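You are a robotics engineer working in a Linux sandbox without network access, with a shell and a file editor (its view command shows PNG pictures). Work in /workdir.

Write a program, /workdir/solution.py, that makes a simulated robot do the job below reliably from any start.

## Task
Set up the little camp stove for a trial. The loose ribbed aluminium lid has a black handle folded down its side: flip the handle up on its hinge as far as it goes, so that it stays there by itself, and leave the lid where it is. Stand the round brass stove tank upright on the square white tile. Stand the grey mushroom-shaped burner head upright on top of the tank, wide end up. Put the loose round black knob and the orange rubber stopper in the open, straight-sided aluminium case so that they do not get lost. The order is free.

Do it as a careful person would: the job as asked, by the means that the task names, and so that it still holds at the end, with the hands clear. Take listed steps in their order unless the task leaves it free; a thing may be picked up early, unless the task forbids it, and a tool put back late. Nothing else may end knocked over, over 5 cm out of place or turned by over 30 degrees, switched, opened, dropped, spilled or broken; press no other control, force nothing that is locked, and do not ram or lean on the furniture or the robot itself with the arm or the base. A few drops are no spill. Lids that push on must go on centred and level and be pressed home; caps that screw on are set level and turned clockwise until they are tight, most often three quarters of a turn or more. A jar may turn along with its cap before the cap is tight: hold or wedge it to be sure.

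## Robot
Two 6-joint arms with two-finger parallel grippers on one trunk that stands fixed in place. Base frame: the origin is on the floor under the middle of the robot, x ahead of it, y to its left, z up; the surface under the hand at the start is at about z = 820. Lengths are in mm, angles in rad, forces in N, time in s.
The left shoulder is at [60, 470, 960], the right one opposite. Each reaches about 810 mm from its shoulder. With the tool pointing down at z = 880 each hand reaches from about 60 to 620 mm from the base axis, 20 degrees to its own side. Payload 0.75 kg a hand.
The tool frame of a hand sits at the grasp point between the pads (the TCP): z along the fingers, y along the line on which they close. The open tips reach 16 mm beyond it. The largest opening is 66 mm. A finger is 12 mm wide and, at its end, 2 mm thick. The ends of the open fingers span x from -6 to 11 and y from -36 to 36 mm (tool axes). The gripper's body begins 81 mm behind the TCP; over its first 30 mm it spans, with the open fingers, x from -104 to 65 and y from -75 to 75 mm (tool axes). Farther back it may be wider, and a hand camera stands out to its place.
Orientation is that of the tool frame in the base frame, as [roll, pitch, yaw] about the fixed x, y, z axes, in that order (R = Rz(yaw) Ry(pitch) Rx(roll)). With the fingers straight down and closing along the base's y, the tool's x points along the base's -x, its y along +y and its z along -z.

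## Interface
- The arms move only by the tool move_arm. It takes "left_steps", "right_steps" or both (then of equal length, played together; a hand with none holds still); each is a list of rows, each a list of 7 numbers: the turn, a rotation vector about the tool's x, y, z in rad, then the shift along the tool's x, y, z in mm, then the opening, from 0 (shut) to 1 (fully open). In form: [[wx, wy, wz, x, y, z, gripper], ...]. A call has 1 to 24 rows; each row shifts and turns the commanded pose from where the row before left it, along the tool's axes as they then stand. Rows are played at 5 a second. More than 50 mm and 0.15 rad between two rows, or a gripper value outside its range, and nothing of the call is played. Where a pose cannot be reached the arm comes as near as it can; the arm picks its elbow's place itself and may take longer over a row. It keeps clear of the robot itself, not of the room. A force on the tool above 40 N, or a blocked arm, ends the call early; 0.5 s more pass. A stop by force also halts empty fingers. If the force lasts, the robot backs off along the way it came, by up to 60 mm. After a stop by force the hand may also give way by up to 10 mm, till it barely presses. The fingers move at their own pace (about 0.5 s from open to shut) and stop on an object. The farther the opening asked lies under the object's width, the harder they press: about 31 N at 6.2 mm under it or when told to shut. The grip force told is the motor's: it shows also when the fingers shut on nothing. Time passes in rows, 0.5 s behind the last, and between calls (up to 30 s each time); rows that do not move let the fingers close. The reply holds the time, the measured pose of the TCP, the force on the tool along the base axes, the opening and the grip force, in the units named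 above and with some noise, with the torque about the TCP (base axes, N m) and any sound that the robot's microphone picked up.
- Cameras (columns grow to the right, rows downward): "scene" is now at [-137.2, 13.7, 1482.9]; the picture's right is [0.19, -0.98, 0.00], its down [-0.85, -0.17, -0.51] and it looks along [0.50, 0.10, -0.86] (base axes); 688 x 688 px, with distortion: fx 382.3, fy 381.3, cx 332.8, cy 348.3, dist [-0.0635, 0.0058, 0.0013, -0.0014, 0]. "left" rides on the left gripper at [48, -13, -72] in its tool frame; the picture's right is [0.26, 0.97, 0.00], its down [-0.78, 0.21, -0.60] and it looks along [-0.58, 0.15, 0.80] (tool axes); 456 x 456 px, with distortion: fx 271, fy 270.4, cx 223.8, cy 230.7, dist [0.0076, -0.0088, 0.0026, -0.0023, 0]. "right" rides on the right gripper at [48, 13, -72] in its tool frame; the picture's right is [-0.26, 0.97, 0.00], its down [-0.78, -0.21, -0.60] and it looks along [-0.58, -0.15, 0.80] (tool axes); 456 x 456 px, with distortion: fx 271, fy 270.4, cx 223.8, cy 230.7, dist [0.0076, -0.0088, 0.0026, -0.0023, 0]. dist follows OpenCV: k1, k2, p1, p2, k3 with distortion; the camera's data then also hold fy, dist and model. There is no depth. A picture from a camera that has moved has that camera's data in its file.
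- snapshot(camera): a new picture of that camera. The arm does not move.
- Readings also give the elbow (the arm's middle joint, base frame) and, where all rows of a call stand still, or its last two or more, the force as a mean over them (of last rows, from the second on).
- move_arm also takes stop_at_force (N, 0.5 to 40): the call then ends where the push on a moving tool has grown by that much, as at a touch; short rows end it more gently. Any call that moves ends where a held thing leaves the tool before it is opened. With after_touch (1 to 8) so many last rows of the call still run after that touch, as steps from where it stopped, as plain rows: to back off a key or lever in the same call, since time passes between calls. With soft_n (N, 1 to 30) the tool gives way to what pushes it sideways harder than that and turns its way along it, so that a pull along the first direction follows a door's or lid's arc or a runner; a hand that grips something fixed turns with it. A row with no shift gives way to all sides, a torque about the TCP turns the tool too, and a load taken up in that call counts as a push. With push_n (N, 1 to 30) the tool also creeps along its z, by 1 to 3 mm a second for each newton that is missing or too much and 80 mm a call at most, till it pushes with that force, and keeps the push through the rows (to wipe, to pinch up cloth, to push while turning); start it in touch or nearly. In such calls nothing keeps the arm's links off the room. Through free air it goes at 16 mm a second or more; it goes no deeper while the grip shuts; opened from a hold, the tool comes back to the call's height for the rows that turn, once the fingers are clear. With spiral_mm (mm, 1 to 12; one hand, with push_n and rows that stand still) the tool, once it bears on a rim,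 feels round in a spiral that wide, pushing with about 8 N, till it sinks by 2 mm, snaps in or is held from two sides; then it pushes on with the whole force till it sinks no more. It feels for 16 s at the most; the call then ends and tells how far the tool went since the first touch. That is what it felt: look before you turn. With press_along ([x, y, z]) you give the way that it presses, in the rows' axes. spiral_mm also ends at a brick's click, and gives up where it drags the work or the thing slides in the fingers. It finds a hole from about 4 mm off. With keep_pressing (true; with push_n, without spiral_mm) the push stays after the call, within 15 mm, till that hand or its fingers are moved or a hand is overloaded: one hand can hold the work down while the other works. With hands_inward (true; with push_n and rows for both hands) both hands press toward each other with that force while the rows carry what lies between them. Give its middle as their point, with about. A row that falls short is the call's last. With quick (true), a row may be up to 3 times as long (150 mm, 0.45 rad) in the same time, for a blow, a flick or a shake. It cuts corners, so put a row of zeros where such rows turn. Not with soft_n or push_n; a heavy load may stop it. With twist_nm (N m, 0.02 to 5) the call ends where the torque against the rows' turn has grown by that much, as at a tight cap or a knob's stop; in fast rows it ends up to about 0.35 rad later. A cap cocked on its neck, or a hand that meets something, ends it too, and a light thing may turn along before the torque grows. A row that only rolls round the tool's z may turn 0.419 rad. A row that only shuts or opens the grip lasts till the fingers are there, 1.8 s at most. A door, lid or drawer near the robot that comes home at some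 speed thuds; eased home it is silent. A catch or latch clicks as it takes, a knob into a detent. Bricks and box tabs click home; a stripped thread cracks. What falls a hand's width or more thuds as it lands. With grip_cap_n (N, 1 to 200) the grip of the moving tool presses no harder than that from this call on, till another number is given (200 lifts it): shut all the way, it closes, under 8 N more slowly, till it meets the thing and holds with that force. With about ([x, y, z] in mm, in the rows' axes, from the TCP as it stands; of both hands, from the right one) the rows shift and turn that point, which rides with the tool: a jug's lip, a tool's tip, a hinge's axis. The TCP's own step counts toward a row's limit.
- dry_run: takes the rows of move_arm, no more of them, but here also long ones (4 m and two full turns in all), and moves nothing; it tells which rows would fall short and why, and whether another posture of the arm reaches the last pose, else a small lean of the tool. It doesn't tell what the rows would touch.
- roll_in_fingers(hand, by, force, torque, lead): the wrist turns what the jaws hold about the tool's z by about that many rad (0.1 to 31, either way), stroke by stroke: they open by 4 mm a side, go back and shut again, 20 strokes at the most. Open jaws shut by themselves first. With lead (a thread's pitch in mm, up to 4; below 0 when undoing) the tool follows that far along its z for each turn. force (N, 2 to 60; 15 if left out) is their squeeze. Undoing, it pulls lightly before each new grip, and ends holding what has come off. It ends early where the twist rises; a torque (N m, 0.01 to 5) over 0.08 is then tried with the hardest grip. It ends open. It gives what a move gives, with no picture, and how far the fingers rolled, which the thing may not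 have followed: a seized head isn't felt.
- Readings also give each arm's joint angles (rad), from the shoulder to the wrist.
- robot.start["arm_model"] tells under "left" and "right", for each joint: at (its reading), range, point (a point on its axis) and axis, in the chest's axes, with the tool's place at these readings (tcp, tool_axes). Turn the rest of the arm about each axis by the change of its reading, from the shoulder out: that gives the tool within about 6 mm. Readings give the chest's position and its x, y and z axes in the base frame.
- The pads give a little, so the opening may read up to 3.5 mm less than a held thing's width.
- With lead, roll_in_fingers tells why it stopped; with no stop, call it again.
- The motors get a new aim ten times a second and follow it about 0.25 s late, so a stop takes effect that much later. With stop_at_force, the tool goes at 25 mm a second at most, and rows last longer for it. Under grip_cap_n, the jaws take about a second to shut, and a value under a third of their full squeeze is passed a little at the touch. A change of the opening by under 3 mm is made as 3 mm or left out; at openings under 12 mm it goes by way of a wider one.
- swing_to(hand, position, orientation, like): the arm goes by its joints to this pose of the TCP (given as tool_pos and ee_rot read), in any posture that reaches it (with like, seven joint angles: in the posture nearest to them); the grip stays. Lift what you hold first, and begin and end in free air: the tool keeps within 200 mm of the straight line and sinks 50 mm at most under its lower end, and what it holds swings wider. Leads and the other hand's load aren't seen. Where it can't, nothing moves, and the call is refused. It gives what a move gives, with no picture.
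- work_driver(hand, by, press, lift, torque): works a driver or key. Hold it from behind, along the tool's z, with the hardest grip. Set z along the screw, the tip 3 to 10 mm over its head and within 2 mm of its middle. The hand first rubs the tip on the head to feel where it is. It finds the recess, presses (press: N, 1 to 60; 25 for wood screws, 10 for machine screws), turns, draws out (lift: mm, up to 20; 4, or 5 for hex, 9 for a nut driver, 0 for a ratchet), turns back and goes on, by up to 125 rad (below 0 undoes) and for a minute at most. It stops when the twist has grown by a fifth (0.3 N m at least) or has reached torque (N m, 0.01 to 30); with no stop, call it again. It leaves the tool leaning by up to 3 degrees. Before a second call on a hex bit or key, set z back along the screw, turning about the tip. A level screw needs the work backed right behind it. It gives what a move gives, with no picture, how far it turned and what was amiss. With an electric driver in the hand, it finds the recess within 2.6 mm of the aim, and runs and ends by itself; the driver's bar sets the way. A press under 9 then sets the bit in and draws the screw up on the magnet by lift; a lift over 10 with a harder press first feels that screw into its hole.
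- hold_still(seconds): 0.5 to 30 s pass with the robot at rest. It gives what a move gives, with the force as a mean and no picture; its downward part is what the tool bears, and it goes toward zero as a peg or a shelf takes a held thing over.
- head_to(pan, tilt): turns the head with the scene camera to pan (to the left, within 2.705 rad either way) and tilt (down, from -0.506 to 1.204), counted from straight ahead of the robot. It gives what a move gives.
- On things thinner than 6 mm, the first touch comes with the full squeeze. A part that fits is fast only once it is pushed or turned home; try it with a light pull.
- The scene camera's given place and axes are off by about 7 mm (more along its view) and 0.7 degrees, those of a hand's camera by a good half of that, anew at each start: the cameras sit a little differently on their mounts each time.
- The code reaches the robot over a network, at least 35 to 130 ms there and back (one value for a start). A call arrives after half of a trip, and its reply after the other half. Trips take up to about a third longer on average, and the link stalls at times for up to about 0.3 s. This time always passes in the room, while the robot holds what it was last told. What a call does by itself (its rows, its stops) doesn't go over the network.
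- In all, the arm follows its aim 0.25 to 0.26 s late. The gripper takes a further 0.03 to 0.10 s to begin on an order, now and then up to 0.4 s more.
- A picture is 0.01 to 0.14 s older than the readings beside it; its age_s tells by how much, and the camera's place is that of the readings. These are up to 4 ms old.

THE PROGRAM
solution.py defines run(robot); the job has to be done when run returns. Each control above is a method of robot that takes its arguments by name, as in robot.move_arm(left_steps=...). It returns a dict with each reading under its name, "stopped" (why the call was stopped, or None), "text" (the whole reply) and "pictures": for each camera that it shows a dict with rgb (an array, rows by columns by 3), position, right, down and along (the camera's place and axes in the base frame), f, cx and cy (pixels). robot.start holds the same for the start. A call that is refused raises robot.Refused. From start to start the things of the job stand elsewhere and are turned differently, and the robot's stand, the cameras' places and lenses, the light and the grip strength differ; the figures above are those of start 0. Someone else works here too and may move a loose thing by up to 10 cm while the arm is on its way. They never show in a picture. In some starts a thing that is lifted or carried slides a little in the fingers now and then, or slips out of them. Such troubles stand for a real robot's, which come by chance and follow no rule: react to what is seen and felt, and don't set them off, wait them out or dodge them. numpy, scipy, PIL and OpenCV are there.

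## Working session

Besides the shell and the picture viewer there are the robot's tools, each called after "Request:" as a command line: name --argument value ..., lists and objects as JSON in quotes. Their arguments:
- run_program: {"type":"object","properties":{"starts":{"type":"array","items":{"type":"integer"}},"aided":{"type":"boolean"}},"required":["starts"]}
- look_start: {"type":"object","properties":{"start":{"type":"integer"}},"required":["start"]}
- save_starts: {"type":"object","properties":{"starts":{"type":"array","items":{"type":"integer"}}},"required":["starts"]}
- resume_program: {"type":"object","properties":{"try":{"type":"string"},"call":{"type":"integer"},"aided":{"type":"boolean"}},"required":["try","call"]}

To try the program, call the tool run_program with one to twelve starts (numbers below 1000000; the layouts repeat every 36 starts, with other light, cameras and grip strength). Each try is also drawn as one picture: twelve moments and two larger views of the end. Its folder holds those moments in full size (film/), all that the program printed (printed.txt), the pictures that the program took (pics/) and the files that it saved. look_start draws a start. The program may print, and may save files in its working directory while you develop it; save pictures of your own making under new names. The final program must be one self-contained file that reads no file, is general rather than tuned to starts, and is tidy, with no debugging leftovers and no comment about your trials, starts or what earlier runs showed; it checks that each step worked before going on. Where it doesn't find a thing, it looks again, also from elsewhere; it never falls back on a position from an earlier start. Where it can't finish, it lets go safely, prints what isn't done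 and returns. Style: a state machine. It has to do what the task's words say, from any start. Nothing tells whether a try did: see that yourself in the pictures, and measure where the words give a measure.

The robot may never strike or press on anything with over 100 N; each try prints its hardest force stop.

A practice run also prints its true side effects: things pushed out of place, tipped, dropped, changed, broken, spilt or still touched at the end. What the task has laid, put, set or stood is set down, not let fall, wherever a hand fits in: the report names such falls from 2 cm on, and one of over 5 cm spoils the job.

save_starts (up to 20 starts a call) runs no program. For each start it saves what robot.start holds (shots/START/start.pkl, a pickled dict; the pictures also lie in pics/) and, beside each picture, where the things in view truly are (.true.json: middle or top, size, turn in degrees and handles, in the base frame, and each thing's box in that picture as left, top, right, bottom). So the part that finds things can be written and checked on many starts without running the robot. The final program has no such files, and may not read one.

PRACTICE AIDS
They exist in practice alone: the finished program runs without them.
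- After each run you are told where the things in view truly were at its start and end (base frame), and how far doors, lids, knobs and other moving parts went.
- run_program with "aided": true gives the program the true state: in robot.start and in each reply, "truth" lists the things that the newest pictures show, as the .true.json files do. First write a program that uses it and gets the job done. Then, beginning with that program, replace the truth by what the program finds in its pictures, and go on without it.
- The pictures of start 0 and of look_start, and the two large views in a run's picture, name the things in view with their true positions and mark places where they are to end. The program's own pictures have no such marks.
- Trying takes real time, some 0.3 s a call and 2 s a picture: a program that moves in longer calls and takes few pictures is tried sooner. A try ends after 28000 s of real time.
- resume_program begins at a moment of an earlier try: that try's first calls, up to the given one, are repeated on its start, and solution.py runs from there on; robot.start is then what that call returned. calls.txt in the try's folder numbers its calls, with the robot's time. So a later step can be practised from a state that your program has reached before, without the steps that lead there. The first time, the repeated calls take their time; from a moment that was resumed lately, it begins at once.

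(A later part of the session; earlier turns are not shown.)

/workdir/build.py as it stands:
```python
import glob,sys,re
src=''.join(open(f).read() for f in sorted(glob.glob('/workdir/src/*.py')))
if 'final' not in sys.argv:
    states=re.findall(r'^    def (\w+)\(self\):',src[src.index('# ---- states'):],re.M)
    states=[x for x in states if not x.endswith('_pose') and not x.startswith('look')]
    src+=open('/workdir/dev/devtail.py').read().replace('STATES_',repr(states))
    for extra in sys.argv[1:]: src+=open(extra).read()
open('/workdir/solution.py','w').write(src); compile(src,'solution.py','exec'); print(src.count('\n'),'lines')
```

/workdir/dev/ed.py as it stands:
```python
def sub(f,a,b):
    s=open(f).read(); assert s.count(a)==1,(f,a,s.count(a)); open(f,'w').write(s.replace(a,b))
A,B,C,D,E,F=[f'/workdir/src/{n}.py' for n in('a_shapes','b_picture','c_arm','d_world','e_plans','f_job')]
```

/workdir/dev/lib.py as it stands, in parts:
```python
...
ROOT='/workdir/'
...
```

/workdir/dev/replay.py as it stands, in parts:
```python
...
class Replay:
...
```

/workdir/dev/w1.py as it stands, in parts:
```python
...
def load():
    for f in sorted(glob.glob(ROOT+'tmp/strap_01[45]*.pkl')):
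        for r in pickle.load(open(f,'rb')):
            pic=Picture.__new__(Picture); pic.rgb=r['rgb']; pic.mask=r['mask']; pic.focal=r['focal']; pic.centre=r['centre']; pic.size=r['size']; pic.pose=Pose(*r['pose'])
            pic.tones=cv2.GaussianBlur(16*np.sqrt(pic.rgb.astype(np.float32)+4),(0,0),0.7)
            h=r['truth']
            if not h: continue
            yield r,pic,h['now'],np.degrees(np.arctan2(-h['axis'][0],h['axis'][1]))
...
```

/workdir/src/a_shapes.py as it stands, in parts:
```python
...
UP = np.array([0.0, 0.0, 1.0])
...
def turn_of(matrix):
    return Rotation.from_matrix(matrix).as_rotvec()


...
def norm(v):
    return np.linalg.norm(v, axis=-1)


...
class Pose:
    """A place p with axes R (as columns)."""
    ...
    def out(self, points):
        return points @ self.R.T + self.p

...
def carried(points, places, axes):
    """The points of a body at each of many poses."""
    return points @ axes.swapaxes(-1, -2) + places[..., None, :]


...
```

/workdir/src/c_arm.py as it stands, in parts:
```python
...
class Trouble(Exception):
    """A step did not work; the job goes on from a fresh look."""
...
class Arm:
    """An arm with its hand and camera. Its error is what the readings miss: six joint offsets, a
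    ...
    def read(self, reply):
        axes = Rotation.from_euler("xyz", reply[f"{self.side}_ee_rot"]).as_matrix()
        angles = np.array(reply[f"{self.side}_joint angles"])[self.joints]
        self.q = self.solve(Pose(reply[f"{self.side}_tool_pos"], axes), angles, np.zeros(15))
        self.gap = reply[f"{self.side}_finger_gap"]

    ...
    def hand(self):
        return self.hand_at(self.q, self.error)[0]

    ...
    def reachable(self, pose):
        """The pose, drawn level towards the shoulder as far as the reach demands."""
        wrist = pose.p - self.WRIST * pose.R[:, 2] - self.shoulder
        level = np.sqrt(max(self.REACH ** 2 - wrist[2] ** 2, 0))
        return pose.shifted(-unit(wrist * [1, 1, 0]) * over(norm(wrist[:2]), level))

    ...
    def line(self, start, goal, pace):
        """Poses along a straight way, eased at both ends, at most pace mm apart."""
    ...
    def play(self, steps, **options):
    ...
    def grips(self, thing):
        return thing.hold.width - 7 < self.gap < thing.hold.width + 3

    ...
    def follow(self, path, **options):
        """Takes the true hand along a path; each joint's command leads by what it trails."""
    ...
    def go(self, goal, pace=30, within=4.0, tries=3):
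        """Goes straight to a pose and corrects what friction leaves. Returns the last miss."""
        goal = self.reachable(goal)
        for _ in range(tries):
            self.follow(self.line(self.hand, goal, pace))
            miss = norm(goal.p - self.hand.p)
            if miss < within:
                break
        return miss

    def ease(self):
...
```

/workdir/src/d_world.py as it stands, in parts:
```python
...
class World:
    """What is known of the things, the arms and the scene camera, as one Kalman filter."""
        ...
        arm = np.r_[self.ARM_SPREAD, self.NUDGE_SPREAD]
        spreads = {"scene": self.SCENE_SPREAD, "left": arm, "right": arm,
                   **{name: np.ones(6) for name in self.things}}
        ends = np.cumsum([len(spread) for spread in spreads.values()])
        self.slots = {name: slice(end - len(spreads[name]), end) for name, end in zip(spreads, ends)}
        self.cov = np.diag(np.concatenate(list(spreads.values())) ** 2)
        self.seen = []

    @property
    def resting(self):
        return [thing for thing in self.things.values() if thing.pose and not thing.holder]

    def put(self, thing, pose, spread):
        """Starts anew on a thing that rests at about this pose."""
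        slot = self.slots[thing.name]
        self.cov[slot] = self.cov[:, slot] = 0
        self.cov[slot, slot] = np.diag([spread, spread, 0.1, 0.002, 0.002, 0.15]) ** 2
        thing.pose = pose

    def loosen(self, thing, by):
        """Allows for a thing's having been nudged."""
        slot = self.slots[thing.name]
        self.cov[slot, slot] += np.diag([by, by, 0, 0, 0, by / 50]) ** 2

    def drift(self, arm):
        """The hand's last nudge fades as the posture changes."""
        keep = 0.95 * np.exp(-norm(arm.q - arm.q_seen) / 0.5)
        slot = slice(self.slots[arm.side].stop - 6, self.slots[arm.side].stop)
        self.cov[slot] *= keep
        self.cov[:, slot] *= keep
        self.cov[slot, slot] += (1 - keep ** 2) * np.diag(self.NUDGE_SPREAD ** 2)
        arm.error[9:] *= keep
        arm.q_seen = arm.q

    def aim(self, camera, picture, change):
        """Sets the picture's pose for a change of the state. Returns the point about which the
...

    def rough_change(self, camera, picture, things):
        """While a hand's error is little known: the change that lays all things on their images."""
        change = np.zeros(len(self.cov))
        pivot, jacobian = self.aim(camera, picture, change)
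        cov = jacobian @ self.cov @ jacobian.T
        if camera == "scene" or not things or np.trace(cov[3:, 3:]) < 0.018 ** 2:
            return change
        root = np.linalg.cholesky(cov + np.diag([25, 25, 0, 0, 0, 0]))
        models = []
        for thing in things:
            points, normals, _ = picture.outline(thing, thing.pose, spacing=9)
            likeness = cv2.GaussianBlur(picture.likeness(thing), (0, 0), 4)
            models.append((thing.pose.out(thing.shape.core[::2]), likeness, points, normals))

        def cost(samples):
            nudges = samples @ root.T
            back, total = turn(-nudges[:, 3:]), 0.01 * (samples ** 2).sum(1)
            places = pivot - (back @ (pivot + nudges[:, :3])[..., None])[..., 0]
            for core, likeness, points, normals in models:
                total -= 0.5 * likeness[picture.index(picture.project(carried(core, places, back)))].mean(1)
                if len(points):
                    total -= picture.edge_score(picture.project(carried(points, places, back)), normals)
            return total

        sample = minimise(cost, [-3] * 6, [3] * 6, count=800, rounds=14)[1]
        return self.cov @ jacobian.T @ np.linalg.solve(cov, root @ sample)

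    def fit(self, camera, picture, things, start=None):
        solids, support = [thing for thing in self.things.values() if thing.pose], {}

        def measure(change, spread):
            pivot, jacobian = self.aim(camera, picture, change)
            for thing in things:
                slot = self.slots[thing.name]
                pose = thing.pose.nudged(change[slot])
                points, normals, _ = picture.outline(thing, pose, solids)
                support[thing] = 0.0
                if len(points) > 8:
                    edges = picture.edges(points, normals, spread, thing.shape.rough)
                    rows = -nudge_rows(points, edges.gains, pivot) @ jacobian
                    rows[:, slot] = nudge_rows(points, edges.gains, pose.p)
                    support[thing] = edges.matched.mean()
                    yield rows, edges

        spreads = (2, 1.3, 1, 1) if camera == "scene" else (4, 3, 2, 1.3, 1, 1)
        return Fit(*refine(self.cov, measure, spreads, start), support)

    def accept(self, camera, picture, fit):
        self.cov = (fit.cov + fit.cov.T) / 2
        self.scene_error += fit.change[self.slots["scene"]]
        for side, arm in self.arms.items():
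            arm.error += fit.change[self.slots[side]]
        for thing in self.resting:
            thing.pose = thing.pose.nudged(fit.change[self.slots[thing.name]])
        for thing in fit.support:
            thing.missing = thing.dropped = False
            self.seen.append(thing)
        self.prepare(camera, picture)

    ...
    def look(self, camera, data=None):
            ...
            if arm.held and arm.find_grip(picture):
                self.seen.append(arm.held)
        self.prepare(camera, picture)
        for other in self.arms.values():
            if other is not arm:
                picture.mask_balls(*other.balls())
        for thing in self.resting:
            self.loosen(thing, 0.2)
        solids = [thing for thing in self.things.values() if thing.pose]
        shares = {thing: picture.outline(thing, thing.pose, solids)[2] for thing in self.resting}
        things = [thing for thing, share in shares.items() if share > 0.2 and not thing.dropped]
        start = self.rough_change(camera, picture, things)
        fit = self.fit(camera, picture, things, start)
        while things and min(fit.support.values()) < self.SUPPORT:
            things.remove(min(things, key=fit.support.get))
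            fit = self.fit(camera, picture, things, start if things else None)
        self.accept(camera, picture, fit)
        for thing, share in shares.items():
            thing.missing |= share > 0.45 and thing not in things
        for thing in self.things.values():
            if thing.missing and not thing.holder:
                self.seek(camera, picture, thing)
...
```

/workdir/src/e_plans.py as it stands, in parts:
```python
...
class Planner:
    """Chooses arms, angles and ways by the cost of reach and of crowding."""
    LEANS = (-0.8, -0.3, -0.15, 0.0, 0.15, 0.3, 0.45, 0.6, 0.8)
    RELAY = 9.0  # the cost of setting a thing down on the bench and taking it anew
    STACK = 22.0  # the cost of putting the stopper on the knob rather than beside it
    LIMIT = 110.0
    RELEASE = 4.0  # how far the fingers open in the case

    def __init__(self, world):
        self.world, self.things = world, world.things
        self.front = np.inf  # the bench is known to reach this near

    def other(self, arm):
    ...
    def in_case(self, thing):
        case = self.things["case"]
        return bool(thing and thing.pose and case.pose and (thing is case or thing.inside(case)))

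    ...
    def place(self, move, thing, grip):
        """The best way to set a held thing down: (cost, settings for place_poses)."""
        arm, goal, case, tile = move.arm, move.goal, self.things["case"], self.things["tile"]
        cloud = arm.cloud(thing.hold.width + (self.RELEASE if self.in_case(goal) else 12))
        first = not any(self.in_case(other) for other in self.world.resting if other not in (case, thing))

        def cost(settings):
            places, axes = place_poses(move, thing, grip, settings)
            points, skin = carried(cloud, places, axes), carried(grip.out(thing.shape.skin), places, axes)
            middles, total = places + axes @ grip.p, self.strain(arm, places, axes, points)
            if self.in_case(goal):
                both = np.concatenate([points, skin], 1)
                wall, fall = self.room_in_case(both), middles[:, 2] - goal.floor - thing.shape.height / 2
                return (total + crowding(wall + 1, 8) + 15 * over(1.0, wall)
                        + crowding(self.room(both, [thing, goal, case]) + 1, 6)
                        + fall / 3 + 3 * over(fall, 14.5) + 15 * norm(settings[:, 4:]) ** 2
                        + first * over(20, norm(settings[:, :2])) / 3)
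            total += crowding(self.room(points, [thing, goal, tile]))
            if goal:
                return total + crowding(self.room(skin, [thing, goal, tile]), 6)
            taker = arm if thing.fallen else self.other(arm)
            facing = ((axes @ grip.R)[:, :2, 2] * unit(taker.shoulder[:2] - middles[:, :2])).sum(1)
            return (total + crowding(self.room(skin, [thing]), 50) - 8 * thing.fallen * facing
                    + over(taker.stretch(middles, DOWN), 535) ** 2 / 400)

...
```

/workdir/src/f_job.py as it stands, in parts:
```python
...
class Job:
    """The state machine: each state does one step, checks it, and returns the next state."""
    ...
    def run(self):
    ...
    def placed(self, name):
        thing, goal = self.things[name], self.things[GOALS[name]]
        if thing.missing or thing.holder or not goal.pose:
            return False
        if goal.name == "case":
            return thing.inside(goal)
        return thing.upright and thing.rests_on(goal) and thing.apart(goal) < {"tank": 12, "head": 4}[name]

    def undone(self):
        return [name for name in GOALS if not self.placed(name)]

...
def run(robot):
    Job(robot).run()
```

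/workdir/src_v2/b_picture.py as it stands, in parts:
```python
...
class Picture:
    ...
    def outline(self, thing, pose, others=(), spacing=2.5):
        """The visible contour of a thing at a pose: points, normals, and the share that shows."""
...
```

View /workdir/tmp/m.png

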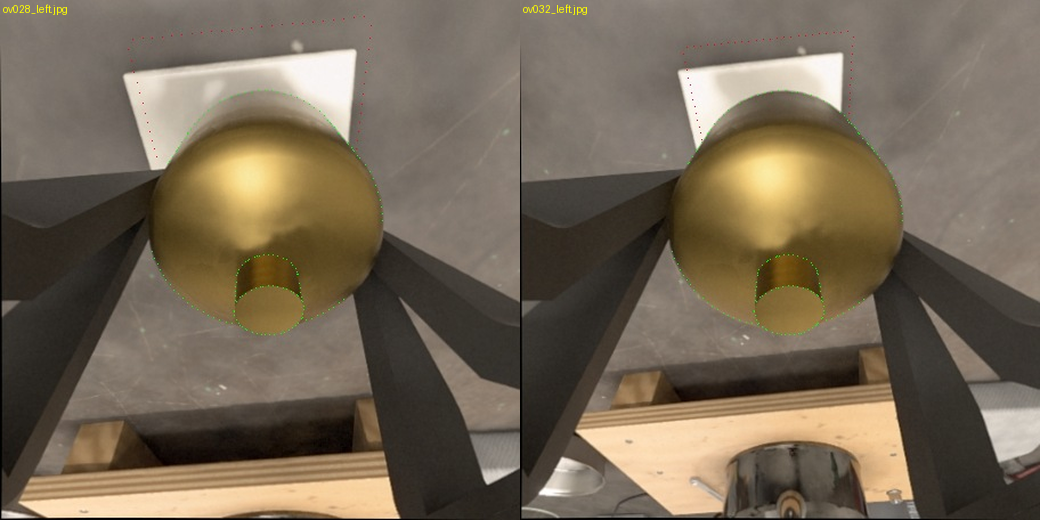

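```bash
cd /workdir && cat > dev/w2.py <<'EOF'
from lib import *
import lib
from replay import Replay,Done
d,upto=sys.argv[1],int(sys.argv[2])
st,log=pickle.load(open(ROOT+f'runs/{d}/log.pkl','rb')); r=Replay(st,log[:upto])
f0=World.rough_change
def rc(w,camera,picture,things,*a,**k):
    ch=f0(w,camera,picture,things,*a,**k)
    if camera!='scene':
        pv,J=w.aim(camera,picture,np.zeros(len(w.cov))); c=J@w.cov@J.T
        print(r.n,camera,[t.name for t in things],'sd',np.sqrt(np.diag(c))*[1,1,1,57,57,57],'rough',(J@ch)*[1,1,1,57,57,57])
    return ch
World.rough_change=rc
a0=World.accept
def acc(w,camera,picture,fit):
    if camera!='scene':
        pv,J=w.aim(camera,picture,np.zeros(len(w.cov))); print('     fit',(J@fit.change)*[1,1,1,57,57,57],{t.name:round(v,2) for t,v in fit.support.items()},np.degrees(w.arms[camera].error[:6]))
    a0(w,camera,picture,fit)
World.accept=acc
j=Job(r)
try: j.run()
except Done: pass
EOF
OMP_NUM_THREADS=1 python3 dev/w2.py 016_start1038 75 | cut -c1-200
```

```text
0 left ['tile', 'tank', 'lid', 'case', 'stopper', 'head'] sd [11.21 10.47 10.72  2.81  2.57  3.03] rough [ -8.98 -14.77   4.73  -2.13  -0.07  -1.39]
     fit [ -6.88 -10.01   4.83  -2.33  -0.14  -1.49] {'tile': np.float64(1.0), 'tank': np.float64(0.99), 'lid': np.float64(0.84), 'case': np.float64(0.87), 'stopper': np.float64(1.0), 'head': np.float
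0 right ['tank', 'lid', 'stopper', 'knob'] sd [11.31 10.42 10.79  2.82  2.6   2.99] rough [-5.81 -7.41  0.68 -0.5   0.33  3.4 ]
     fit [-3.46 -4.21 -1.18 -0.46  0.79  3.43] {'tank': np.float64(0.96), 'lid': np.float64(0.93), 'knob': np.float64(0.94)} [0. 0. 0. 0. 0. 0.]
8 left ['tank', 'lid', 'stopper', 'knob'] sd [4.86 3.27 2.36 0.45 0.48 0.72] rough [0. 0. 0. 0. 0. 0.]
     fit [-1.19 -1.03 -1.9   0.04 -0.1   0.05] {'tank': np.float64(1.0), 'lid': np.float64(0.89), 'stopper': np.float64(1.0), 'knob': np.float64(1.0)} [ 0.67 -0.48 -0.17  1.07 -1.24 -0.68]
12 left ['tank', 'lid', 'stopper', 'knob'] sd [3.85 3.03 1.16 0.31 0.31 0.6 ] rough [0. 0. 0. 0. 0. 0.]
     fit [-0.79  0.1  -0.39  0.02  0.01 -0.09] {'tank': np.float64(0.99), 'lid': np.float64(0.84), 'stopper': np.float64(1.0), 'knob': np.float64(1.0)} [ 0.83 -0.21 -0.31  1.   -1.33 -0.52]
16 left ['tank', 'lid', 'knob'] sd [3.81 3.   0.98 0.27 0.27 0.59] rough [0. 0. 0. 0. 0. 0.]
     fit [-0.74 -0.05 -0.26  0.    0.02 -0.08] {'tank': np.float64(0.88), 'lid': np.float64(0.8), 'knob': np.float64(0.97)} [ 0.88 -0.18 -0.26  1.01 -1.39 -0.51]
23 left ['lid', 'knob'] sd [3.75 2.95 0.72 0.22 0.21 0.57] rough [0. 0. 0. 0. 0. 0.]
     fit [-0.15  0.11 -0.04  0.08 -0.01 -0.06] {'lid': np.float64(0.81), 'knob': np.float64(1.0)} [ 0.92 -0.16 -0.23  1.   -1.42 -0.49]
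28 left ['tile'] sd [3.77 3.16 1.92 0.35 0.37 0.66] rough [0. 0. 0. 0. 0. 0.]
     fit [0. 0. 0. 0. 0. 0.] {} [ 0.93 -0.15 -0.22  0.98 -1.41 -0.49]
carry: the tile is not seen
32 left ['tile'] sd [3.62 3.14 2.12 0.36 0.37 0.65] rough [0. 0. 0. 0. 0. 0.]
     fit [0. 0. 0. 0. 0. 0.] {} [ 0.93 -0.15 -0.22  0.98 -1.41 -0.49]
35 left ['tile'] sd [3.75 3.16 1.92 0.35 0.37 0.65] rough [0. 0. 0. 0. 0. 0.]
     fit [0. 0. 0. 0. 0. 0.] {} [ 0.97 -0.17 -0.19  0.98 -1.42 -0.48]
carry: the tile is not seen
39 left ['tile'] sd [3.6  3.15 2.1  0.36 0.37 0.64] rough [0. 0. 0. 0. 0. 0.]
     fit [0. 0. 0. 0. 0. 0.] {} [ 0.97 -0.17 -0.19  0.98 -1.42 -0.48]
42 left ['tile'] sd [3.74 3.16 1.92 0.35 0.37 0.65] rough [0. 0. 0. 0. 0. 0.]
     fit [ 0.2   1.9  -0.25  0.15 -0.14 -0.3 ] {'tile': np.float64(0.43)} [ 0.99 -0.17 -0.17  0.98 -1.43 -0.48]
44 left ['tile'] sd [3.44 3.01 1.   0.34 0.36 0.59] rough [0. 0. 0. 0. 0. 0.]
     fit [0. 0. 0. 0. 0. 0.] {} [ 0.84 -0.1  -0.14  0.88 -1.66 -0.84]
set_down: the tile is not seen
48 left ['tile'] sd [3.35 3.06 1.37 0.35 0.36 0.58] rough [0. 0. 0. 0. 0. 0.]
     fit [-0.65  0.86 -0.17  0.11  0.04 -0.18] {'tile': np.float64(0.45)} [ 0.84 -0.1  -0.14  0.88 -1.66 -0.84]
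55 left ['lid', 'stopper'] sd [3.7  3.08 1.48 0.37 0.36 0.56] rough [0. 0. 0. 0. 0. 0.]
     fit [-0.34 -0.67 -0.63  0.11  0.37 -0.06] {'lid': np.float64(0.57), 'stopper': np.float64(1.0)} [ 0.77 -0.12 -0.05  0.84 -1.7  -1.06]
57 left ['lid', 'stopper'] sd [3.52 2.94 0.93 0.26 0.3  0.52] rough [0. 0. 0. 0. 0. 0.]
     fit [-0.01 -0.48  0.05  0.04  0.2   0.03] {'lid': np.float64(0.65), 'stopper': np.float64(1.0)} [ 0.77 -0.06 -0.12  0.91 -1.61 -1.08]
66 left ['tank', 'lid', 'stopper', 'knob'] sd [3.55 2.97 1.09 0.28 0.3  0.53] rough [0. 0. 0. 0. 0. 0.]
     fit [ 0.44 -0.   -0.17  0.04  0.07 -0.18] {'tank': np.float64(0.98), 'lid': np.float64(0.91), 'stopper': np.float64(1.0), 'knob': np.float64(1.0)} [ 0.76 -0.05 -0.17  0.94 -1.53 -1.09]
71 left ['tank', 'lid', 'stopper', 'knob'] sd [2.75 2.46 1.03 0.27 0.28 0.49] rough [0. 0. 0. 0. 0. 0.]
     fit [ 0.57  0.03 -0.02  0.02  0.11 -0.03] {'tank': np.float64(0.99), 'lid': np.float64(0.91), 'stopper': np.float64(1.0), 'knob': np.float64(1.0)} [ 0.74 -0.04 -0.16  0.97 -1.56 -1.17]
75 left ['tank', 'lid', 'stopper', 'knob'] sd [2.77 2.48 1.03 0.28 0.28 0.49] rough [0. 0. 0. 0. 0. 0.]
     fit [-0.64 -0.17 -0.09  0.04  0.11 -0.14] {'tank': np.float64(0.98), 'lid': np.float64(0.88), 'stopper': np.float64(1.0), 'knob': np.float64(1.0)} [ 0.72 -0.04 -0.14  0.99 -1.57 -1.19]
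```

```bash
cd /workdir && PYTHONPATH=dev python3 - <<'EOF'
from ed import *
sub(C,'''        goal = self.reachable(goal)
        for _ in range(tries):
            self.follow(self.line(self.hand, goal, pace))
            miss = norm(goal.p - self.hand.p)
            if miss < within:
                break
        return miss
''','''        goal, miss = self.reachable(goal), np.inf
        for left in range(tries, -1, -1):
            self.follow(self.line(self.hand, goal, pace))
            before, miss = miss, norm(goal.p - self.hand.p)
            overshot = miss > before + 2
            if miss < within or left == 1 and not overshot:
                break
        return miss
''')
sub(D,'''    def rough_change(self, camera, picture, things):
        """While a hand's error is little known: the change that lays all things on their images."""
        change = np.zeros(len(self.cov))
        pivot, jacobian = self.aim(camera, picture, change)
        cov = jacobian @ self.cov @ jacobian.T
        if camera == "scene" or not things or np.trace(cov[3:, 3:]) < 0.018 ** 2:
            return change
        root = np.linalg.cholesky(cov + np.diag([25, 25, 0, 0, 0, 0]))
        models = []
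        for thing in things:
            points, normals, _ = picture.outline(thing, thing.pose, spacing=9)
''','''    def rough_change(self, camera, picture, things):
        """Searches far for the change of a hand's error that lays all things on their images."""
        pivot, jacobian = self.aim(camera, picture, np.zeros(len(self.cov)))
        cov = jacobian @ self.cov @ jacobian.T
        root = np.linalg.cholesky(cov + np.diag([25, 25, 0, 0, 0, 0]))
        models = []
        for thing in things:
            points, normals, _ = picture.outline(thing, thing.pose, self.solids, spacing=9)
''')
sub(D,'''    def put(self''','''    @property
    def solids(self):
        return [thing for thing in self.things.values() if thing.pose]

    def nudge_slot(self, side):
        return slice(self.slots[side].stop - 6, self.slots[side].stop)

    def put(self''')
sub(D,'''        keep = 0.95 * np.exp(-norm(arm.q - arm.q_seen) / 0.5)
        slot = slice(self.slots[arm.side].stop - 6, self.slots[arm.side].stop)
''','''        keep, slot = 0.95 * np.exp(-norm(arm.q - arm.q_seen) / 0.5), self.nudge_slot(arm.side)
''')
sub(D,"solids, support = [thing for thing in self.things.values() if thing.pose], {}","solids, support = self.solids, {}")
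sub(D,'''        solids = [thing for thing in self.things.values() if thing.pose]
        shares = {thing: picture.outline(thing, thing.pose, solids)[2] for thing in self.resting}
        things = [thing for thing, share in shares.items() if share > 0.2 and not thing.dropped]
        start = self.rough_change(camera, picture, things)
        fit = self.fit(camera, picture, things, start)
''','''        shares = {thing: picture.outline(thing, thing.pose, self.solids)[2] for thing in self.resting}
        things = [thing for thing, share in shares.items() if share > 0.2 and not thing.dropped]
        start, fit = self.first_fit(camera, picture, things)
''')
sub(D,'''    def accept(self''','''    def first_fit(self, camera, picture, things):
        """Fits the things; where they match poorly, tries whether the hand is farther off than
        was thought. Returns the change from which the better fit began, and that fit."""
        fit = self.fit(camera, picture, things)
        if camera == "scene" or not things or np.mean(list(fit.support.values())) > 0.75:
            return None, fit
        cov, slot = self.cov.copy(), self.nudge_slot(camera)
        self.cov[slot, slot] += np.diag(self.ASTRAY_SPREAD ** 2)
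        start = self.rough_change(camera, picture, things)
        wide = self.fit(camera, picture, things, start)
        if sum(wide.support.values()) > sum(fit.support.values()) + 0.2 * np.sqrt(len(things)):
            return start, wide
        self.cov = cov
        return None, fit

    def accept(self''')
sub(D,'''    BENCH =''','''    ASTRAY_SPREAD = np.r_[4, 4, 2, np.radians([0.3] * 3)]
    BENCH =''')
EOF
cat > dev/w2.py <<'EOF'
from lib import *
import lib
from replay import Replay,Done
f0=World.first_fit
def ff(w,camera,picture,things):
    plain=w.fit(camera,picture,things) if camera!='scene' and things else None
    start,fit=f0(w,camera,picture,things)
    if plain and (start is not None or np.mean(list(fit.support.values()))<.7):
        pv,J=w.aim(camera,picture,np.zeros(len(w.cov))); s=lambda f:' '.join(f'{t.name[:2]}{v*100:.0f}' for t,v in f.support.items())
        if r.n or start is None or min(fit.support.values())<.6: print(d[9:],r.n,camera[0],s(plain),'->',s(fit) if start is not None else 'kept',np.round((J@fit.change)*[1,1,1,57,57,57],1),flush=True)
    return start,fit
World.first_fit=ff
for d in sys.argv[2:]:
    st,log=pickle.load(open(ROOT+f'runs/{d}/log.pkl','rb')); r=Replay(st,log[:int(sys.argv[1])])
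    j=Job(r); lib.print=lambda *a:None
    try: j.run()
    except Done: pass
EOF
export OMP_NUM_THREADS=1; L=($(cd runs; ls -d 016_*)); (python3 dev/w2.py 300 ${L[@]:0:6} >tmp/o1 & python3 dev/w2.py 300 ${L[@]:6} > tmp/o2; wait); cat tmp/o1 tmp/o2 | cut -c1-130
```

```text
1015 20 l li53 ca81 -> kept [ 0.7 -0.2 -0.3  0.  -0.   0.2]
1034 0 r ta45 li77 ca65 kn60 -> ta95 li88 ca60 kn96 [ 1.9 -2.5 -3.4 -1.1 -1.9  1.5]
1038 0 r ta21 li91 st8 kn27 -> ta96 li92 st0 kn97 [-4.1 -5.4 -1.2 -0.4  0.8  3.4]
1038 28 l ti40 -> ti92 [-4.4  3.9 -0.2  0.1  0.  -0.6]Traceback (most recent call last):
  File "/workdir/dev/w2.py", line 16, in <module>
    try: j.run()
         ~~~~~^^
  File "<string>", line 1304, in run
  File "<string>", line 1462, in approach
  File "<string>", line 1318, in look
  File "<string>", line 989, in look
KeyError: 'left'
```

```bash
cd /workdir && for s in 1024 1034; do echo == $s; grep -n "RELEASE\|   true\|settings" runs/016_start$s/log.txt | grep -A2 "RELEASE knob\|RELEASE stopper" | sed -E 's/ti\[.*ca\[/ca[/; s/he\[.*//' | cut -c1-170; done
```

```text
== 1024
92:#68 t=120.4 cpu=28 RELEASE knob
93:   settings [327.2  -0.4   0. ] [-82.4   0.    0. ] thing [327.3   1.  831.5] true [335.0, 0.0, 831.0]
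105:   true ca[450. 126. 857.] st[359.  81. 833.] kn[337.   1. 829.] 
--
175:#134 t=224.6 cpu=49 RELEASE knob
176:   settings [-4.7 -7.3 12.1] [-45.2  16.1  -3.9] thing [441.  116.2 849. ] true [447.0, 116.0, 847.0]
195:   true ca[447. 128. 857.] st[359.  81. 833.] kn[441. 121. 833.] 
231:#182 t=307.1 cpu=60 RELEASE stopper
232:   settings [17.  15.   9.7] [107.1  11.1 -10.3] thing [457.8 140.  847.3] true [460.0, 141.0, 848.0]
247:   true ca[447. 128. 857.] st[468. 142. 837.] kn[443. 124. 842.] 
== 1034
113:#82 t=150.3 cpu=34 RELEASE knob
114:   settings [ 1.7 10.6 12.3] [-70.7   9.3   8.8] thing [413.6  18.2 849.5] true [418.0, 19.0, 848.0]
129:   true ca[416.  10. 857.] st[265.   8. 833.] kn[417.  19. 833.] 
171:#130 t=223.4 cpu=44 RELEASE stopper
172:   settings [  5.9 -20.6   7.5] [-36.   20.6   3.8] thing [417.3  -9.5 837.9] true [420.0, -7.0, 841.0]
187:   true ca[414.  12. 857.] st[420. -11. 837.] kn[414.  19. 842.] 
```

```bash
cd /workdir && for s in 1024 1034; do echo == $s; awk '/RELEASE knob/{n=NR} {l[NR]=$0} /RELEASE stopper/{m=NR} END{for(i=n;i<=m+12;i++) if(l[i]~/   est|plan|look/ || i>m-7) print l[i]}' runs/016_start$s/log.txt | sed -E 's/ti\[.*ca\[/ca[/; s/he\[.*//' | cut -c1-130; done
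```

```text
== 1024
  #147 look left: li95 ca84 st94 kn97
  #149 look scene: ti100 ta100 li93 ca86 st100 he89
   est  ca[442.5 126.4 857.5] st[353.4  80.8 832.8] kn[436.6 119.2 832.8] 
   plan 9.9 left case [-8.3  8.6]
  #152 look left: ca92 st99
  #155 look left: ca95 st98
  #158 look left: ca98 st100
  #164 look left: ca97 grip [ 2.5  0.3 15. ] tilt 0.2 sup 0.94
  #168 look left: ca99 kn94 grip [ 2.3  0.2 15.2] tilt 24.0 sup 0.95
  #173 look left: ta100 ca95 kn92 grip [ 2.3  0.4 15.3] tilt 15.1 sup 0.95
  #175 look left: ta97 ca96 kn92 grip [ 2.2  0.4 15.5] tilt 15.1 sup 0.95
    #177 l at [454.9 138.5 874.8] miss [-1.9 -2.3  0.9] ang 0.4 gap 21.8 F [5.4, -4.4, -5.7]
    #178 l at [453.5 136.9 874.9] miss [-0.6 -0.8  0.7] ang 0.2 gap 21.8 F [3.5, -3.0, -7.0]
  #179 look left: ta97 ca91 kn90 grip [ 2.3  0.4 15.4] tilt 15.2 sup 0.95
    #180 l at [460.  140.8 868.6] miss [-3.8 -1.7 -4.2] ang 0.6 gap 21.7 F [-6.2, 5.2, 2.8]
    #181 l at [457.7 139.2 862.3] miss [-1.4 -0.2  2.2] ang 0.3 gap 21.7 F [0.5, 0.7, 4.8]
    #182 l at [454.9 138.  862.5] miss [1.4 1.1 2. ] ang 0.4 gap 21.7 F [2.9, -0.3, -8.8]
#182 t=307.1 cpu=60 RELEASE stopper
   settings [17.  15.   9.7] [107.1  11.1 -10.3] thing [457.8 140.  847.3] true [460.0, 141.0, 848.0]
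    open 27.1 -> 26.7
    #185 l at [458.3 136.2 870.2] miss [-0.9 -0.9  2.9] ang 0.3 gap 26.7 F [12.1, -12.0, -4.4]
    #186 l at [457.9 135.2 872.4] miss [-0.5  0.1  0.7] ang 0.1 gap 26.7 F [9.0, -9.3, -6.3]
    open 30.6 -> 30.7
    #188 l at [449.7 128.9 898.2] miss [-0.4 -0.9  2.7] ang 0.3 gap 30.7 F [2.5, -1.9, -7.9]
    #189 l at [432.8 114.5 951.2] miss [ 2.   1.1 -1.8] ang 0.3 gap 30.7 F [0.8, 0.5, -8.4]
    open 66.0 -> 65.7
  #191 look left: ti98 ta100 ca97 st97 kn48 ; kn47
#191 t=317.9 cpu=62 SURVEY stopper
    #193 l at [ 241.6  435.6 1059.9] miss [-1.6 -5.6  0.1] ang 1.1 gap 65.7 F [9.9, -3.8, 4.3]
  #194 look scene: ti100 ta98 li93 ca81 st100 kn88 he89
== 1034
  #91 look right: ca94 kn94
  #94 look scene: ti100 ta100 li98 ca88 st100 kn100 he97
   est  ca[411.8   8.9 857.4] st[261.9   7.7 832.9] kn[413.   18.6 832.7] 
   plan 10.9 left case [-66.4   0. ]
  #97 look left: li96 ca76 st99 he94
  #100 look left: li93 st100 he90
  #104 look left: li92 st100 he100
  #111 look left: li97 he100 grip [ 3.8  0.3 17.5] tilt 0.4 sup 0.94
  #114 look left: li85 ca97 kn90 grip [ 3.6  0.4 17.9] tilt 21.9 sup 0.89
  #116 look left: li81 ca97 kn90 grip [ 3.3  0.6 18.4] tilt 20.1 sup 0.89
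  #119 look left: ca94 kn91 grip [ 3.2  0.6 18.7] tilt 21.4 sup 0.96
  #123 look left: ca95 kn94 grip [ 3.2  0.5 18.5] tilt 21.0 sup 0.93
    #125 l at [414.2  -2.4 875.4] miss [ 0.9 -1.4  2. ] ang 0.3 gap 21.1 F [-9.6, 11.4, 1.6]
    #126 l at [414.5  -3.2 875.5] miss [ 0.7 -0.6  1.9] ang 0.4 gap 21.1 F [-13.7, 16.7, -1.0]
  #127 look left: ca93 kn90 grip [ 3.2  0.5 18.6] tilt 20.9 sup 0.88
    #128 l at [418.8  -9.3 875.1] miss [-2.7  1.4 -8.8] ang 1.0 gap 21.1 F [-11.4, 12.9, 5.2]
    #129 l at [417.5 -12.1 874.3] miss [-1.4  4.3 -8. ] ang 1.1 gap 21.1 F [0.7, -1.1, 11.2]
    #130 l at [415.2  -6.3 856.5] miss [ 0.9 -1.6  9.9] ang 0.9 gap 21.1 F [7.4, -11.1, 8.4]
#130 t=223.4 cpu=44 RELEASE stopper
   settings [  5.9 -20.6   7.5] [-36.   20.6   3.8] thing [417.3  -9.5 837.9] true [420.0, -7.0, 841.0]
    open 27.1 -> 27.0
    #133 l at [414.9  -2.7 861.7] miss [-0.4 -1.7  1.6] ang 0.3 gap 27.0 F [10.7, -13.8, -4.0]
    #134 l at [415.9  -3.4 864.3] miss [-1.4 -1.  -0.9] ang 0.4 gap 27.0 F [7.5, -10.4, -4.0]
    open 30.6 -> 31.2
    #136 l at [413.1   5.6 891.2] miss [0.2 0.8 1.8] ang 0.3 gap 31.2 F [13.7, -16.9, -2.7]
    #137 l at [407.4  23.7 944.3] miss [ 0.5  0.5 -1.6] ang 0.3 gap 31.2 F [13.3, -16.8, -1.1]
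    open 66.0 -> 66.0
  #139 look left: li95 ca98 st97 kn60 ; kn94
#139 t=236.2 cpu=46 SURVEY stopper
    #140 l at [ 239.4  432.8 1062.9] miss [ 0.6 -2.8 -2.9] ang 0.9 gap 66.0 F [7.8, -2.7, 3.2]
  #141 look scene: ti100 ta100 li97 ca80 st100 kn82 he91
```

```bash
cd /workdir && cat dev/u4.py; PYTHONPATH=dev python3 - <<'EOF'
from ed import *
sub(E,'''        first = not any(''','''        body = grip.out(thing.shape.skin)
        if self.in_case(goal):  # the thing comes in along the fingers
            body = np.concatenate([body - UP * back for back in (0, 6, 12)])
        first = not any(''')
sub(E,"points, skin = carried(cloud, places, axes), carried(grip.out(thing.shape.skin), places, axes)","points, skin = carried(cloud, places, axes), carried(body, places, axes)")
EOF
export OMP_NUM_THREADS=1; (python3 dev/u4.py 0 18 > tmp/o1 & python3 dev/u4.py 18 36 > tmp/o2; wait); cat tmp/o1 tmp/o2 | cut -c1-200
```

```text
from lib import *
def world_of(s):
    st=start_of(s); tr=truth_of(s); w=World(Fake(st))
    for n,t in w.things.items(): t.pose=t.resting(tr[n][:2],TABLE); t.missing=False
    w.things['lid'].pose=w.things['lid'].resting(tr['lid'][:2],TABLE,np.radians(192.7))
    p=Planner(w); p.front=min(v[0] for v in tr.values()); return w,p
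def do(w,p,n):
    th=w.things[n]; g=GOALS[n]; out=' | '+n[:2]
    for leg in range(4):
        pl=p.move(th,w.things[g])
        if not pl: return out+' NONE'
        grip=Pose(*grasp_poses(th,*pl.angles)).inverse()@th.pose
        c,se=p.place(pl,th,grip); h=Pose(*place_poses(pl,th,grip,se)); th.pose=h@grip
        if pl.goal and g=='case':
            fall=th.pose.p[2]-pl.goal.floor-th.shape.height/2; wall=p.room_in_case(h.out(pl.arm.cloud(th.hold.width+4))[None])[0]; mate=p.room(th.pose.out(th.shape.skin)[None],[th,w.things['case']])[0]
        th.pose=th.settled(pl.goal.floor if pl.goal else TABLE)
        out+=f' {pl.arm.side[0].upper()}{pl.cost:.0f}/{c:.0f} l{pl.angles[1]*100:.0f}'+('' if pl.goal else f' >{np.degrees(th.tilt):.0f}')
        if pl.goal and g=='case': out+=f' ({pl.goal.name[0]} o{norm(se[:2]):.0f} f{fall:.0f} t{np.degrees(norm(se[4:])):.0f} w{wall:.1f}'+(f' m{mate:.0f})' if mate<50 else ')')
        if pl.goal: return out
    return out+' LOOP'
if __name__=='__main__':
  for s in range(int(sys.argv[1]),int(sys.argv[2])):
    w,p=world_of(s); out=f'{s:2d}'; t0=time.time()
    for n in GOALS: out+=do(w,p,n)
    lid=w.things['lid']; out+=' |'
    while lid.shape.opened<1.5:
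        k=p.stroke()
        if not k: out+=' NONE'; break
        out+=f' {k.arm.side[0].upper()}{k.cost:.0f} {k.angles[0]:.0f},{k.angles[1]:.1f}'; lid.shape.opened+=k.swing
    print(out,'%.0fs'%(time.time()-t0),flush=True)
 0 | ta L1/0 l15 | kn R31/0 l0 >0 L21/21 l0 (c o13 f16 t14 w1.6) | st L18/17 l15 (c o27 f16 t20 w3.8 m7) | he L0/0 l0 | R18 3,-0.1 R4 3,-0.3 19s
 1 | ta L2/1 l30 | kn R27/27 l15 (c o16 f18 t9 w1.7) | st L10/8 l45 (c o22 f13 t6 w4.2 m7) | he L1/1 l0 | R18 3,-0.1 R4 3,-0.3 14s
 2 | ta L1/1 l0 | kn L27/24 l45 (c o7 f17 t15 w2.5) | st L10/9 l-15 (c o27 f14 t13 w4.3 m6) | he L1/1 l0 | R18 3,-0.1 R4 3,-0.3 11s
 3 | ta L1/0 l15 | kn L29/26 l45 (c o5 f17 t21 w2.1) | st L23/1 l15 (k o2 f0 t1 w7.3 m0) | he L0/0 l0 | R18 3,-0.1 R4 3,-0.3 13s
 4 | ta L0/0 l0 | kn L21/17 l30 (c o5 f15 t17 w1.8) | st L14/14 l0 (c o28 f14 t21 w2.5 m5) | he L0/0 l0 | R18 3,-0.1 R4 3,-0.3 8s
 5 | ta L3/1 l30 | kn R31/31 l15 (c o12 f19 t6 w2.4) | st L11/11 l0 (c o23 f14 t22 w4.5 m6) | he L0/0 l0 | R18 3,-0.1 R4 3,-0.3 9s
 6 | ta L10/4 l60 | kn R39/4 l0 >0 L20/19 l30 (c o12 f16 t5 w1.7) | st R20/19 l30 (c o28 f14 t19 w2.5 m10) | he L1/1 l0 | R18 3,-0.1 R4 3,-0.3 12s
 7 | ta L1/1 l0 | kn L24/20 l30 (c o3 f15 t13 w1.8) | st L17/17 l0 (c o29 f14 t21 w1.8 m4) | he L1/1 l0 | R18 3,-0.1 R4 3,-0.3 10s
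 8 | ta L0/0 l0 | kn L21/19 l30 (c o8 f15 t13 w1.5) | st L11/11 l-15 (c o26 f12 t15 w2.9 m5) | he L0/0 l0 | R18 3,-0.1 R4 3,-0.3 6s
 9 | ta L1/0 l15 | kn R18/18 l0 (c o8 f15 t8 w1.7) | st L11/11 l0 (c o25 f14 t19 w3.8 m6) | he L0/0 l0 | R18 3,-0.1 R4 3,-0.3 9s
10 | ta L0/0 l0 | kn R28/0 l0 >0 L19/19 l0 (c o10 f16 t11 w1.6) | st L14/13 l-15 (c o30 f8 t14 w1.9 m8) | he L0/0 l0 | R18 3,-0.1 R4 3,-0.3 12s
11 | ta L5/2 l45 | kn R36/3 l-15 >0 L21/21 l0 (c o13 f16 t13 w1.9) | st L25/2 l15 (k o1 f2 t7 w6.1 m1) | he L0/0 l0 | R18 3,-0.1 R4 3,-0.3 10s
12 | ta L0/0 l0 | kn L27/26 l30 (c o13 f16 t13 w1.5) | st L21/0 l0 >0 R14/14 l0 (c o25 f15 t22 w3.3 m7) | he L0/0 l0 | R18 3,-0.1 R4 3,-0.3 10s
13 | ta L6/2 l45 | kn R47/6 l15 >0 L26/26 l0 (c o11 f17 t12 w2.1) | st L25/2 l30 (k o0 f0 t1 w6.0 m0) | he L0/0 l0 | R18 3,-0.1 R4 3,-0.3 10s
14 | ta L0/0 l0 | kn L20/18 l30 (c o7 f14 t14 w1.4) | st L11/11 l0 (c o26 f14 t20 w3.7 m6) | he L0/0 l0 | R18 3,-0.1 R4 3,-0.3 7s
15 | ta L2/1 l15 | kn L29/21 l60 (c o13 f16 t20 w1.7) | st R12/11 l30 (c o25 f14 t12 w3.7 m7) | he L1/1 l0 | R18 3,-0.1 R4 3,-0.3 10s
16 | ta L2/1 l30 | kn R29/1 l0 >0 L17/16 l0 (c o3 f15 t1 w1.9) | st L15/15 l0 (c o27 f14 t24 w2.6 m5) | he L1/1 l0 | R18 3,-0.1 R4 3,-0.3 16s
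17 | ta L0/0 l0 | kn L24/22 l45 (c o12 f16 t12 w1.5) | st L25/3 l15 (k o1 f2 t9 w6.0 m0) | he L0/0 l0 | R18 3,-0.1 R4 3,-0.3 12s
18 | ta L3/1 l30 | kn L42/36 l60 (c o21 f20 t12 w1.5) | st R14/13 l30 (c o23 f14 t11 w3.5 m8) | he L0/0 l0 | R18 3,-0.1 R4 3,-0.3 12s
19 | ta L0/0 l0 | kn L20/19 l30 (c o8 f15 t13 w1.5) | st L10/10 l0 (c o25 f14 t20 w3.8 m7) | he L0/0 l0 | R18 3,-0.1 R4 3,-0.3 11s
20 | ta L0/0 l0 | kn L24/20 l30 (c o3 f15 t12 w1.9) | st L15/15 l0 (c o28 f14 t21 w2.7 m5) | he L0/0 l0 | R18 3,-0.1 R4 3,-0.3 11s
21 | ta L1/1 l15 | kn R26/0 l0 >0 L17/17 l15 (c o7 f15 t0 w1.8) | st R17/16 l15 (c o27 f14 t19 w3.0 m6) | he L1/1 l0 | R18 3,-0.1 R4 3,-0.3 16s
22 | ta L0/0 l0 | kn L19/18 l30 (c o7 f15 t9 w1.5) | st L14/14 l0 (c o24 f15 t21 w3.8 m4) | he L0/0 l0 | R18 3,-0.1 R4 3,-0.3 10s
23 | ta L3/1 l30 | kn R24/24 l0 (c o7 f16 t8 w1.7) | st L12/12 l0 (c o24 f14 t23 w4.3 m6) | he L0/0 l0 | R18 3,-0.1 R4 3,-0.3 10s
24 | ta L0/0 l0 | kn R35/1 l0 >0 L25/25 l15 (c o12 f18 t15 w2.5) | st L10/10 l-15 (c o25 f14 t10 w4.5 m6) | he L0/0 l0 | R18 3,-0.1 R4 3,-0.3 10s
25 | ta L3/1 l30 | kn R34/3 l0 >0 L22/22 l15 (c o13 f15 t15 w1.5) | st L24/24 l15 (c o26 f16 t23 w2.4 m4) | he L0/0 l0 | R18 3,-0.1 R4 3,-0.3 12s
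26 | ta L1/0 l15 | kn R25/25 l15 (c o15 f18 t7 w2.0) | st L12/12 l0 (c o17 f14 t16 w4.1 m5) | he L0/0 l0 | R18 3,-0.1 R4 3,-0.3 7s
27 | ta L1/0 l15 | kn L30/26 l60 (c o15 f18 t20 w1.5) | st L22/22 l-15 (c o7 f18 t14 w4.3 m2) | he L0/0 l0 | R18 3,-0.1 R4 3,-0.3 8s
28 | ta L2/1 l30 | kn L30/24 l60 (c o17 f17 t16 w1.6) | st L9/9 l15 (c o21 f13 t13 w4.4 m6) | he L0/0 l0 | R18 3,-0.1 R4 3,-0.3 8s
29 | ta L1/0 l15 | kn L26/21 l45 (c o5 f15 t18 w1.5) | st R21/20 l30 (c o28 f14 t19 w2.5 m6) | he L0/0 l0 | R18 3,-0.1 R4 3,-0.3 8s
30 | ta L0/0 l0 | kn L25/22 l45 (c o8 f16 t20 w2.0) | st L14/14 l15 (c o25 f14 t24 w3.5 m5) | he L0/0 l0 | R18 3,-0.1 R4 3,-0.3 7s
31 | ta L1/0 l15 | kn R29/0 l0 >0 L20/19 l15 (c o11 f15 t13 w1.7) | st L15/14 l-15 (c o26 f12 t13 w3.2 m6) | he L0/0 l0 | R18 3,-0.1 R4 3,-0.3 10s
32 | ta L1/0 l15 | kn L27/22 l60 (c o12 f16 t20 w1.8) | st R15/15 l15 (c o27 f14 t22 w3.1 m13) | he L0/0 l0 | R18 3,-0.1 R4 3,-0.3 8s
33 | ta L2/1 l15 | kn R29/0 l0 >0 L18/18 l0 (c o5 f16 t3 w1.8) | st L11/11 l-15 (c o29 f13 t12 w2.9 m6) | he L2/2 l0 | R18 3,-0.1 R4 3,-0.3 8s
34 | ta L1/0 l15 | kn L27/24 l45 (c o14 f17 t9 w1.9) | st R12/10 l30 (c o24 f13 t8 w3.8 m7) | he L0/0 l0 | R18 3,-0.1 R4 3,-0.3 10s
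35 | ta L2/1 l30 | kn R19/19 l0 (c o9 f15 t10 w1.7) | st L17/17 l-15 (c o28 f14 t18 w2.7 m7) | he L0/0 l0 | R18 3,-0.1 R4 3,-0.3 12s
```

```bash
cd /workdir && sed -i 's/STACK = 22.0/STACK = 20.0/' src/e_plans.py && cat > dev/x5.py <<'EOF'

# staged drops, to practise the recovery
import os as _os
_play=Arm.play; _st={'done':False}
def _target(robot):
    return ('tank','head','knob','stopper','head','tank')[int(round(sum(robot.start['left_tool_pos'])*10))%6]
def _playx(self,steps,**o):
    if self.held and self.held.name==_target(self.robot) and not _st['done'] and len(steps)>6 and norm(sum(s.p for s in steps)[:2])>60:
        _st['done']=True; k=len(steps)//2; rows=[[float(v) for v in (*turn_of(s.R),*s.p,0 if i<k else min(1,(self.gap+6)/66))] for i,s in enumerate(steps[:24])]
        for r in rows[k+3:]: r[6]=0.0
        rep=self.robot.move_arm(**{f'{self.side}_steps':rows}); self.read(rep); print('STAGED DROP',self.held.name,rep['stopped'],self.gap)
        if self.gap>1: self.play([Pose(np.zeros(3))]*3)
        if not self.grips(self.held): raise Trouble('staged slip')
        return
    return _play(self,steps,**o)
Arm.play=_playx
_ch=Job.choose
def _choose(self):
    if _st['done'] and self.placed(_target(self.robot)): print('placed; undone',self.undone()); return None
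    return _ch(self)
_choose.__name__='choose'; Job.choose=_choose
Job.view_handle=lambda self:None
EOF
python3 build.py dev/x5.py
```

```text
1739 lines
```

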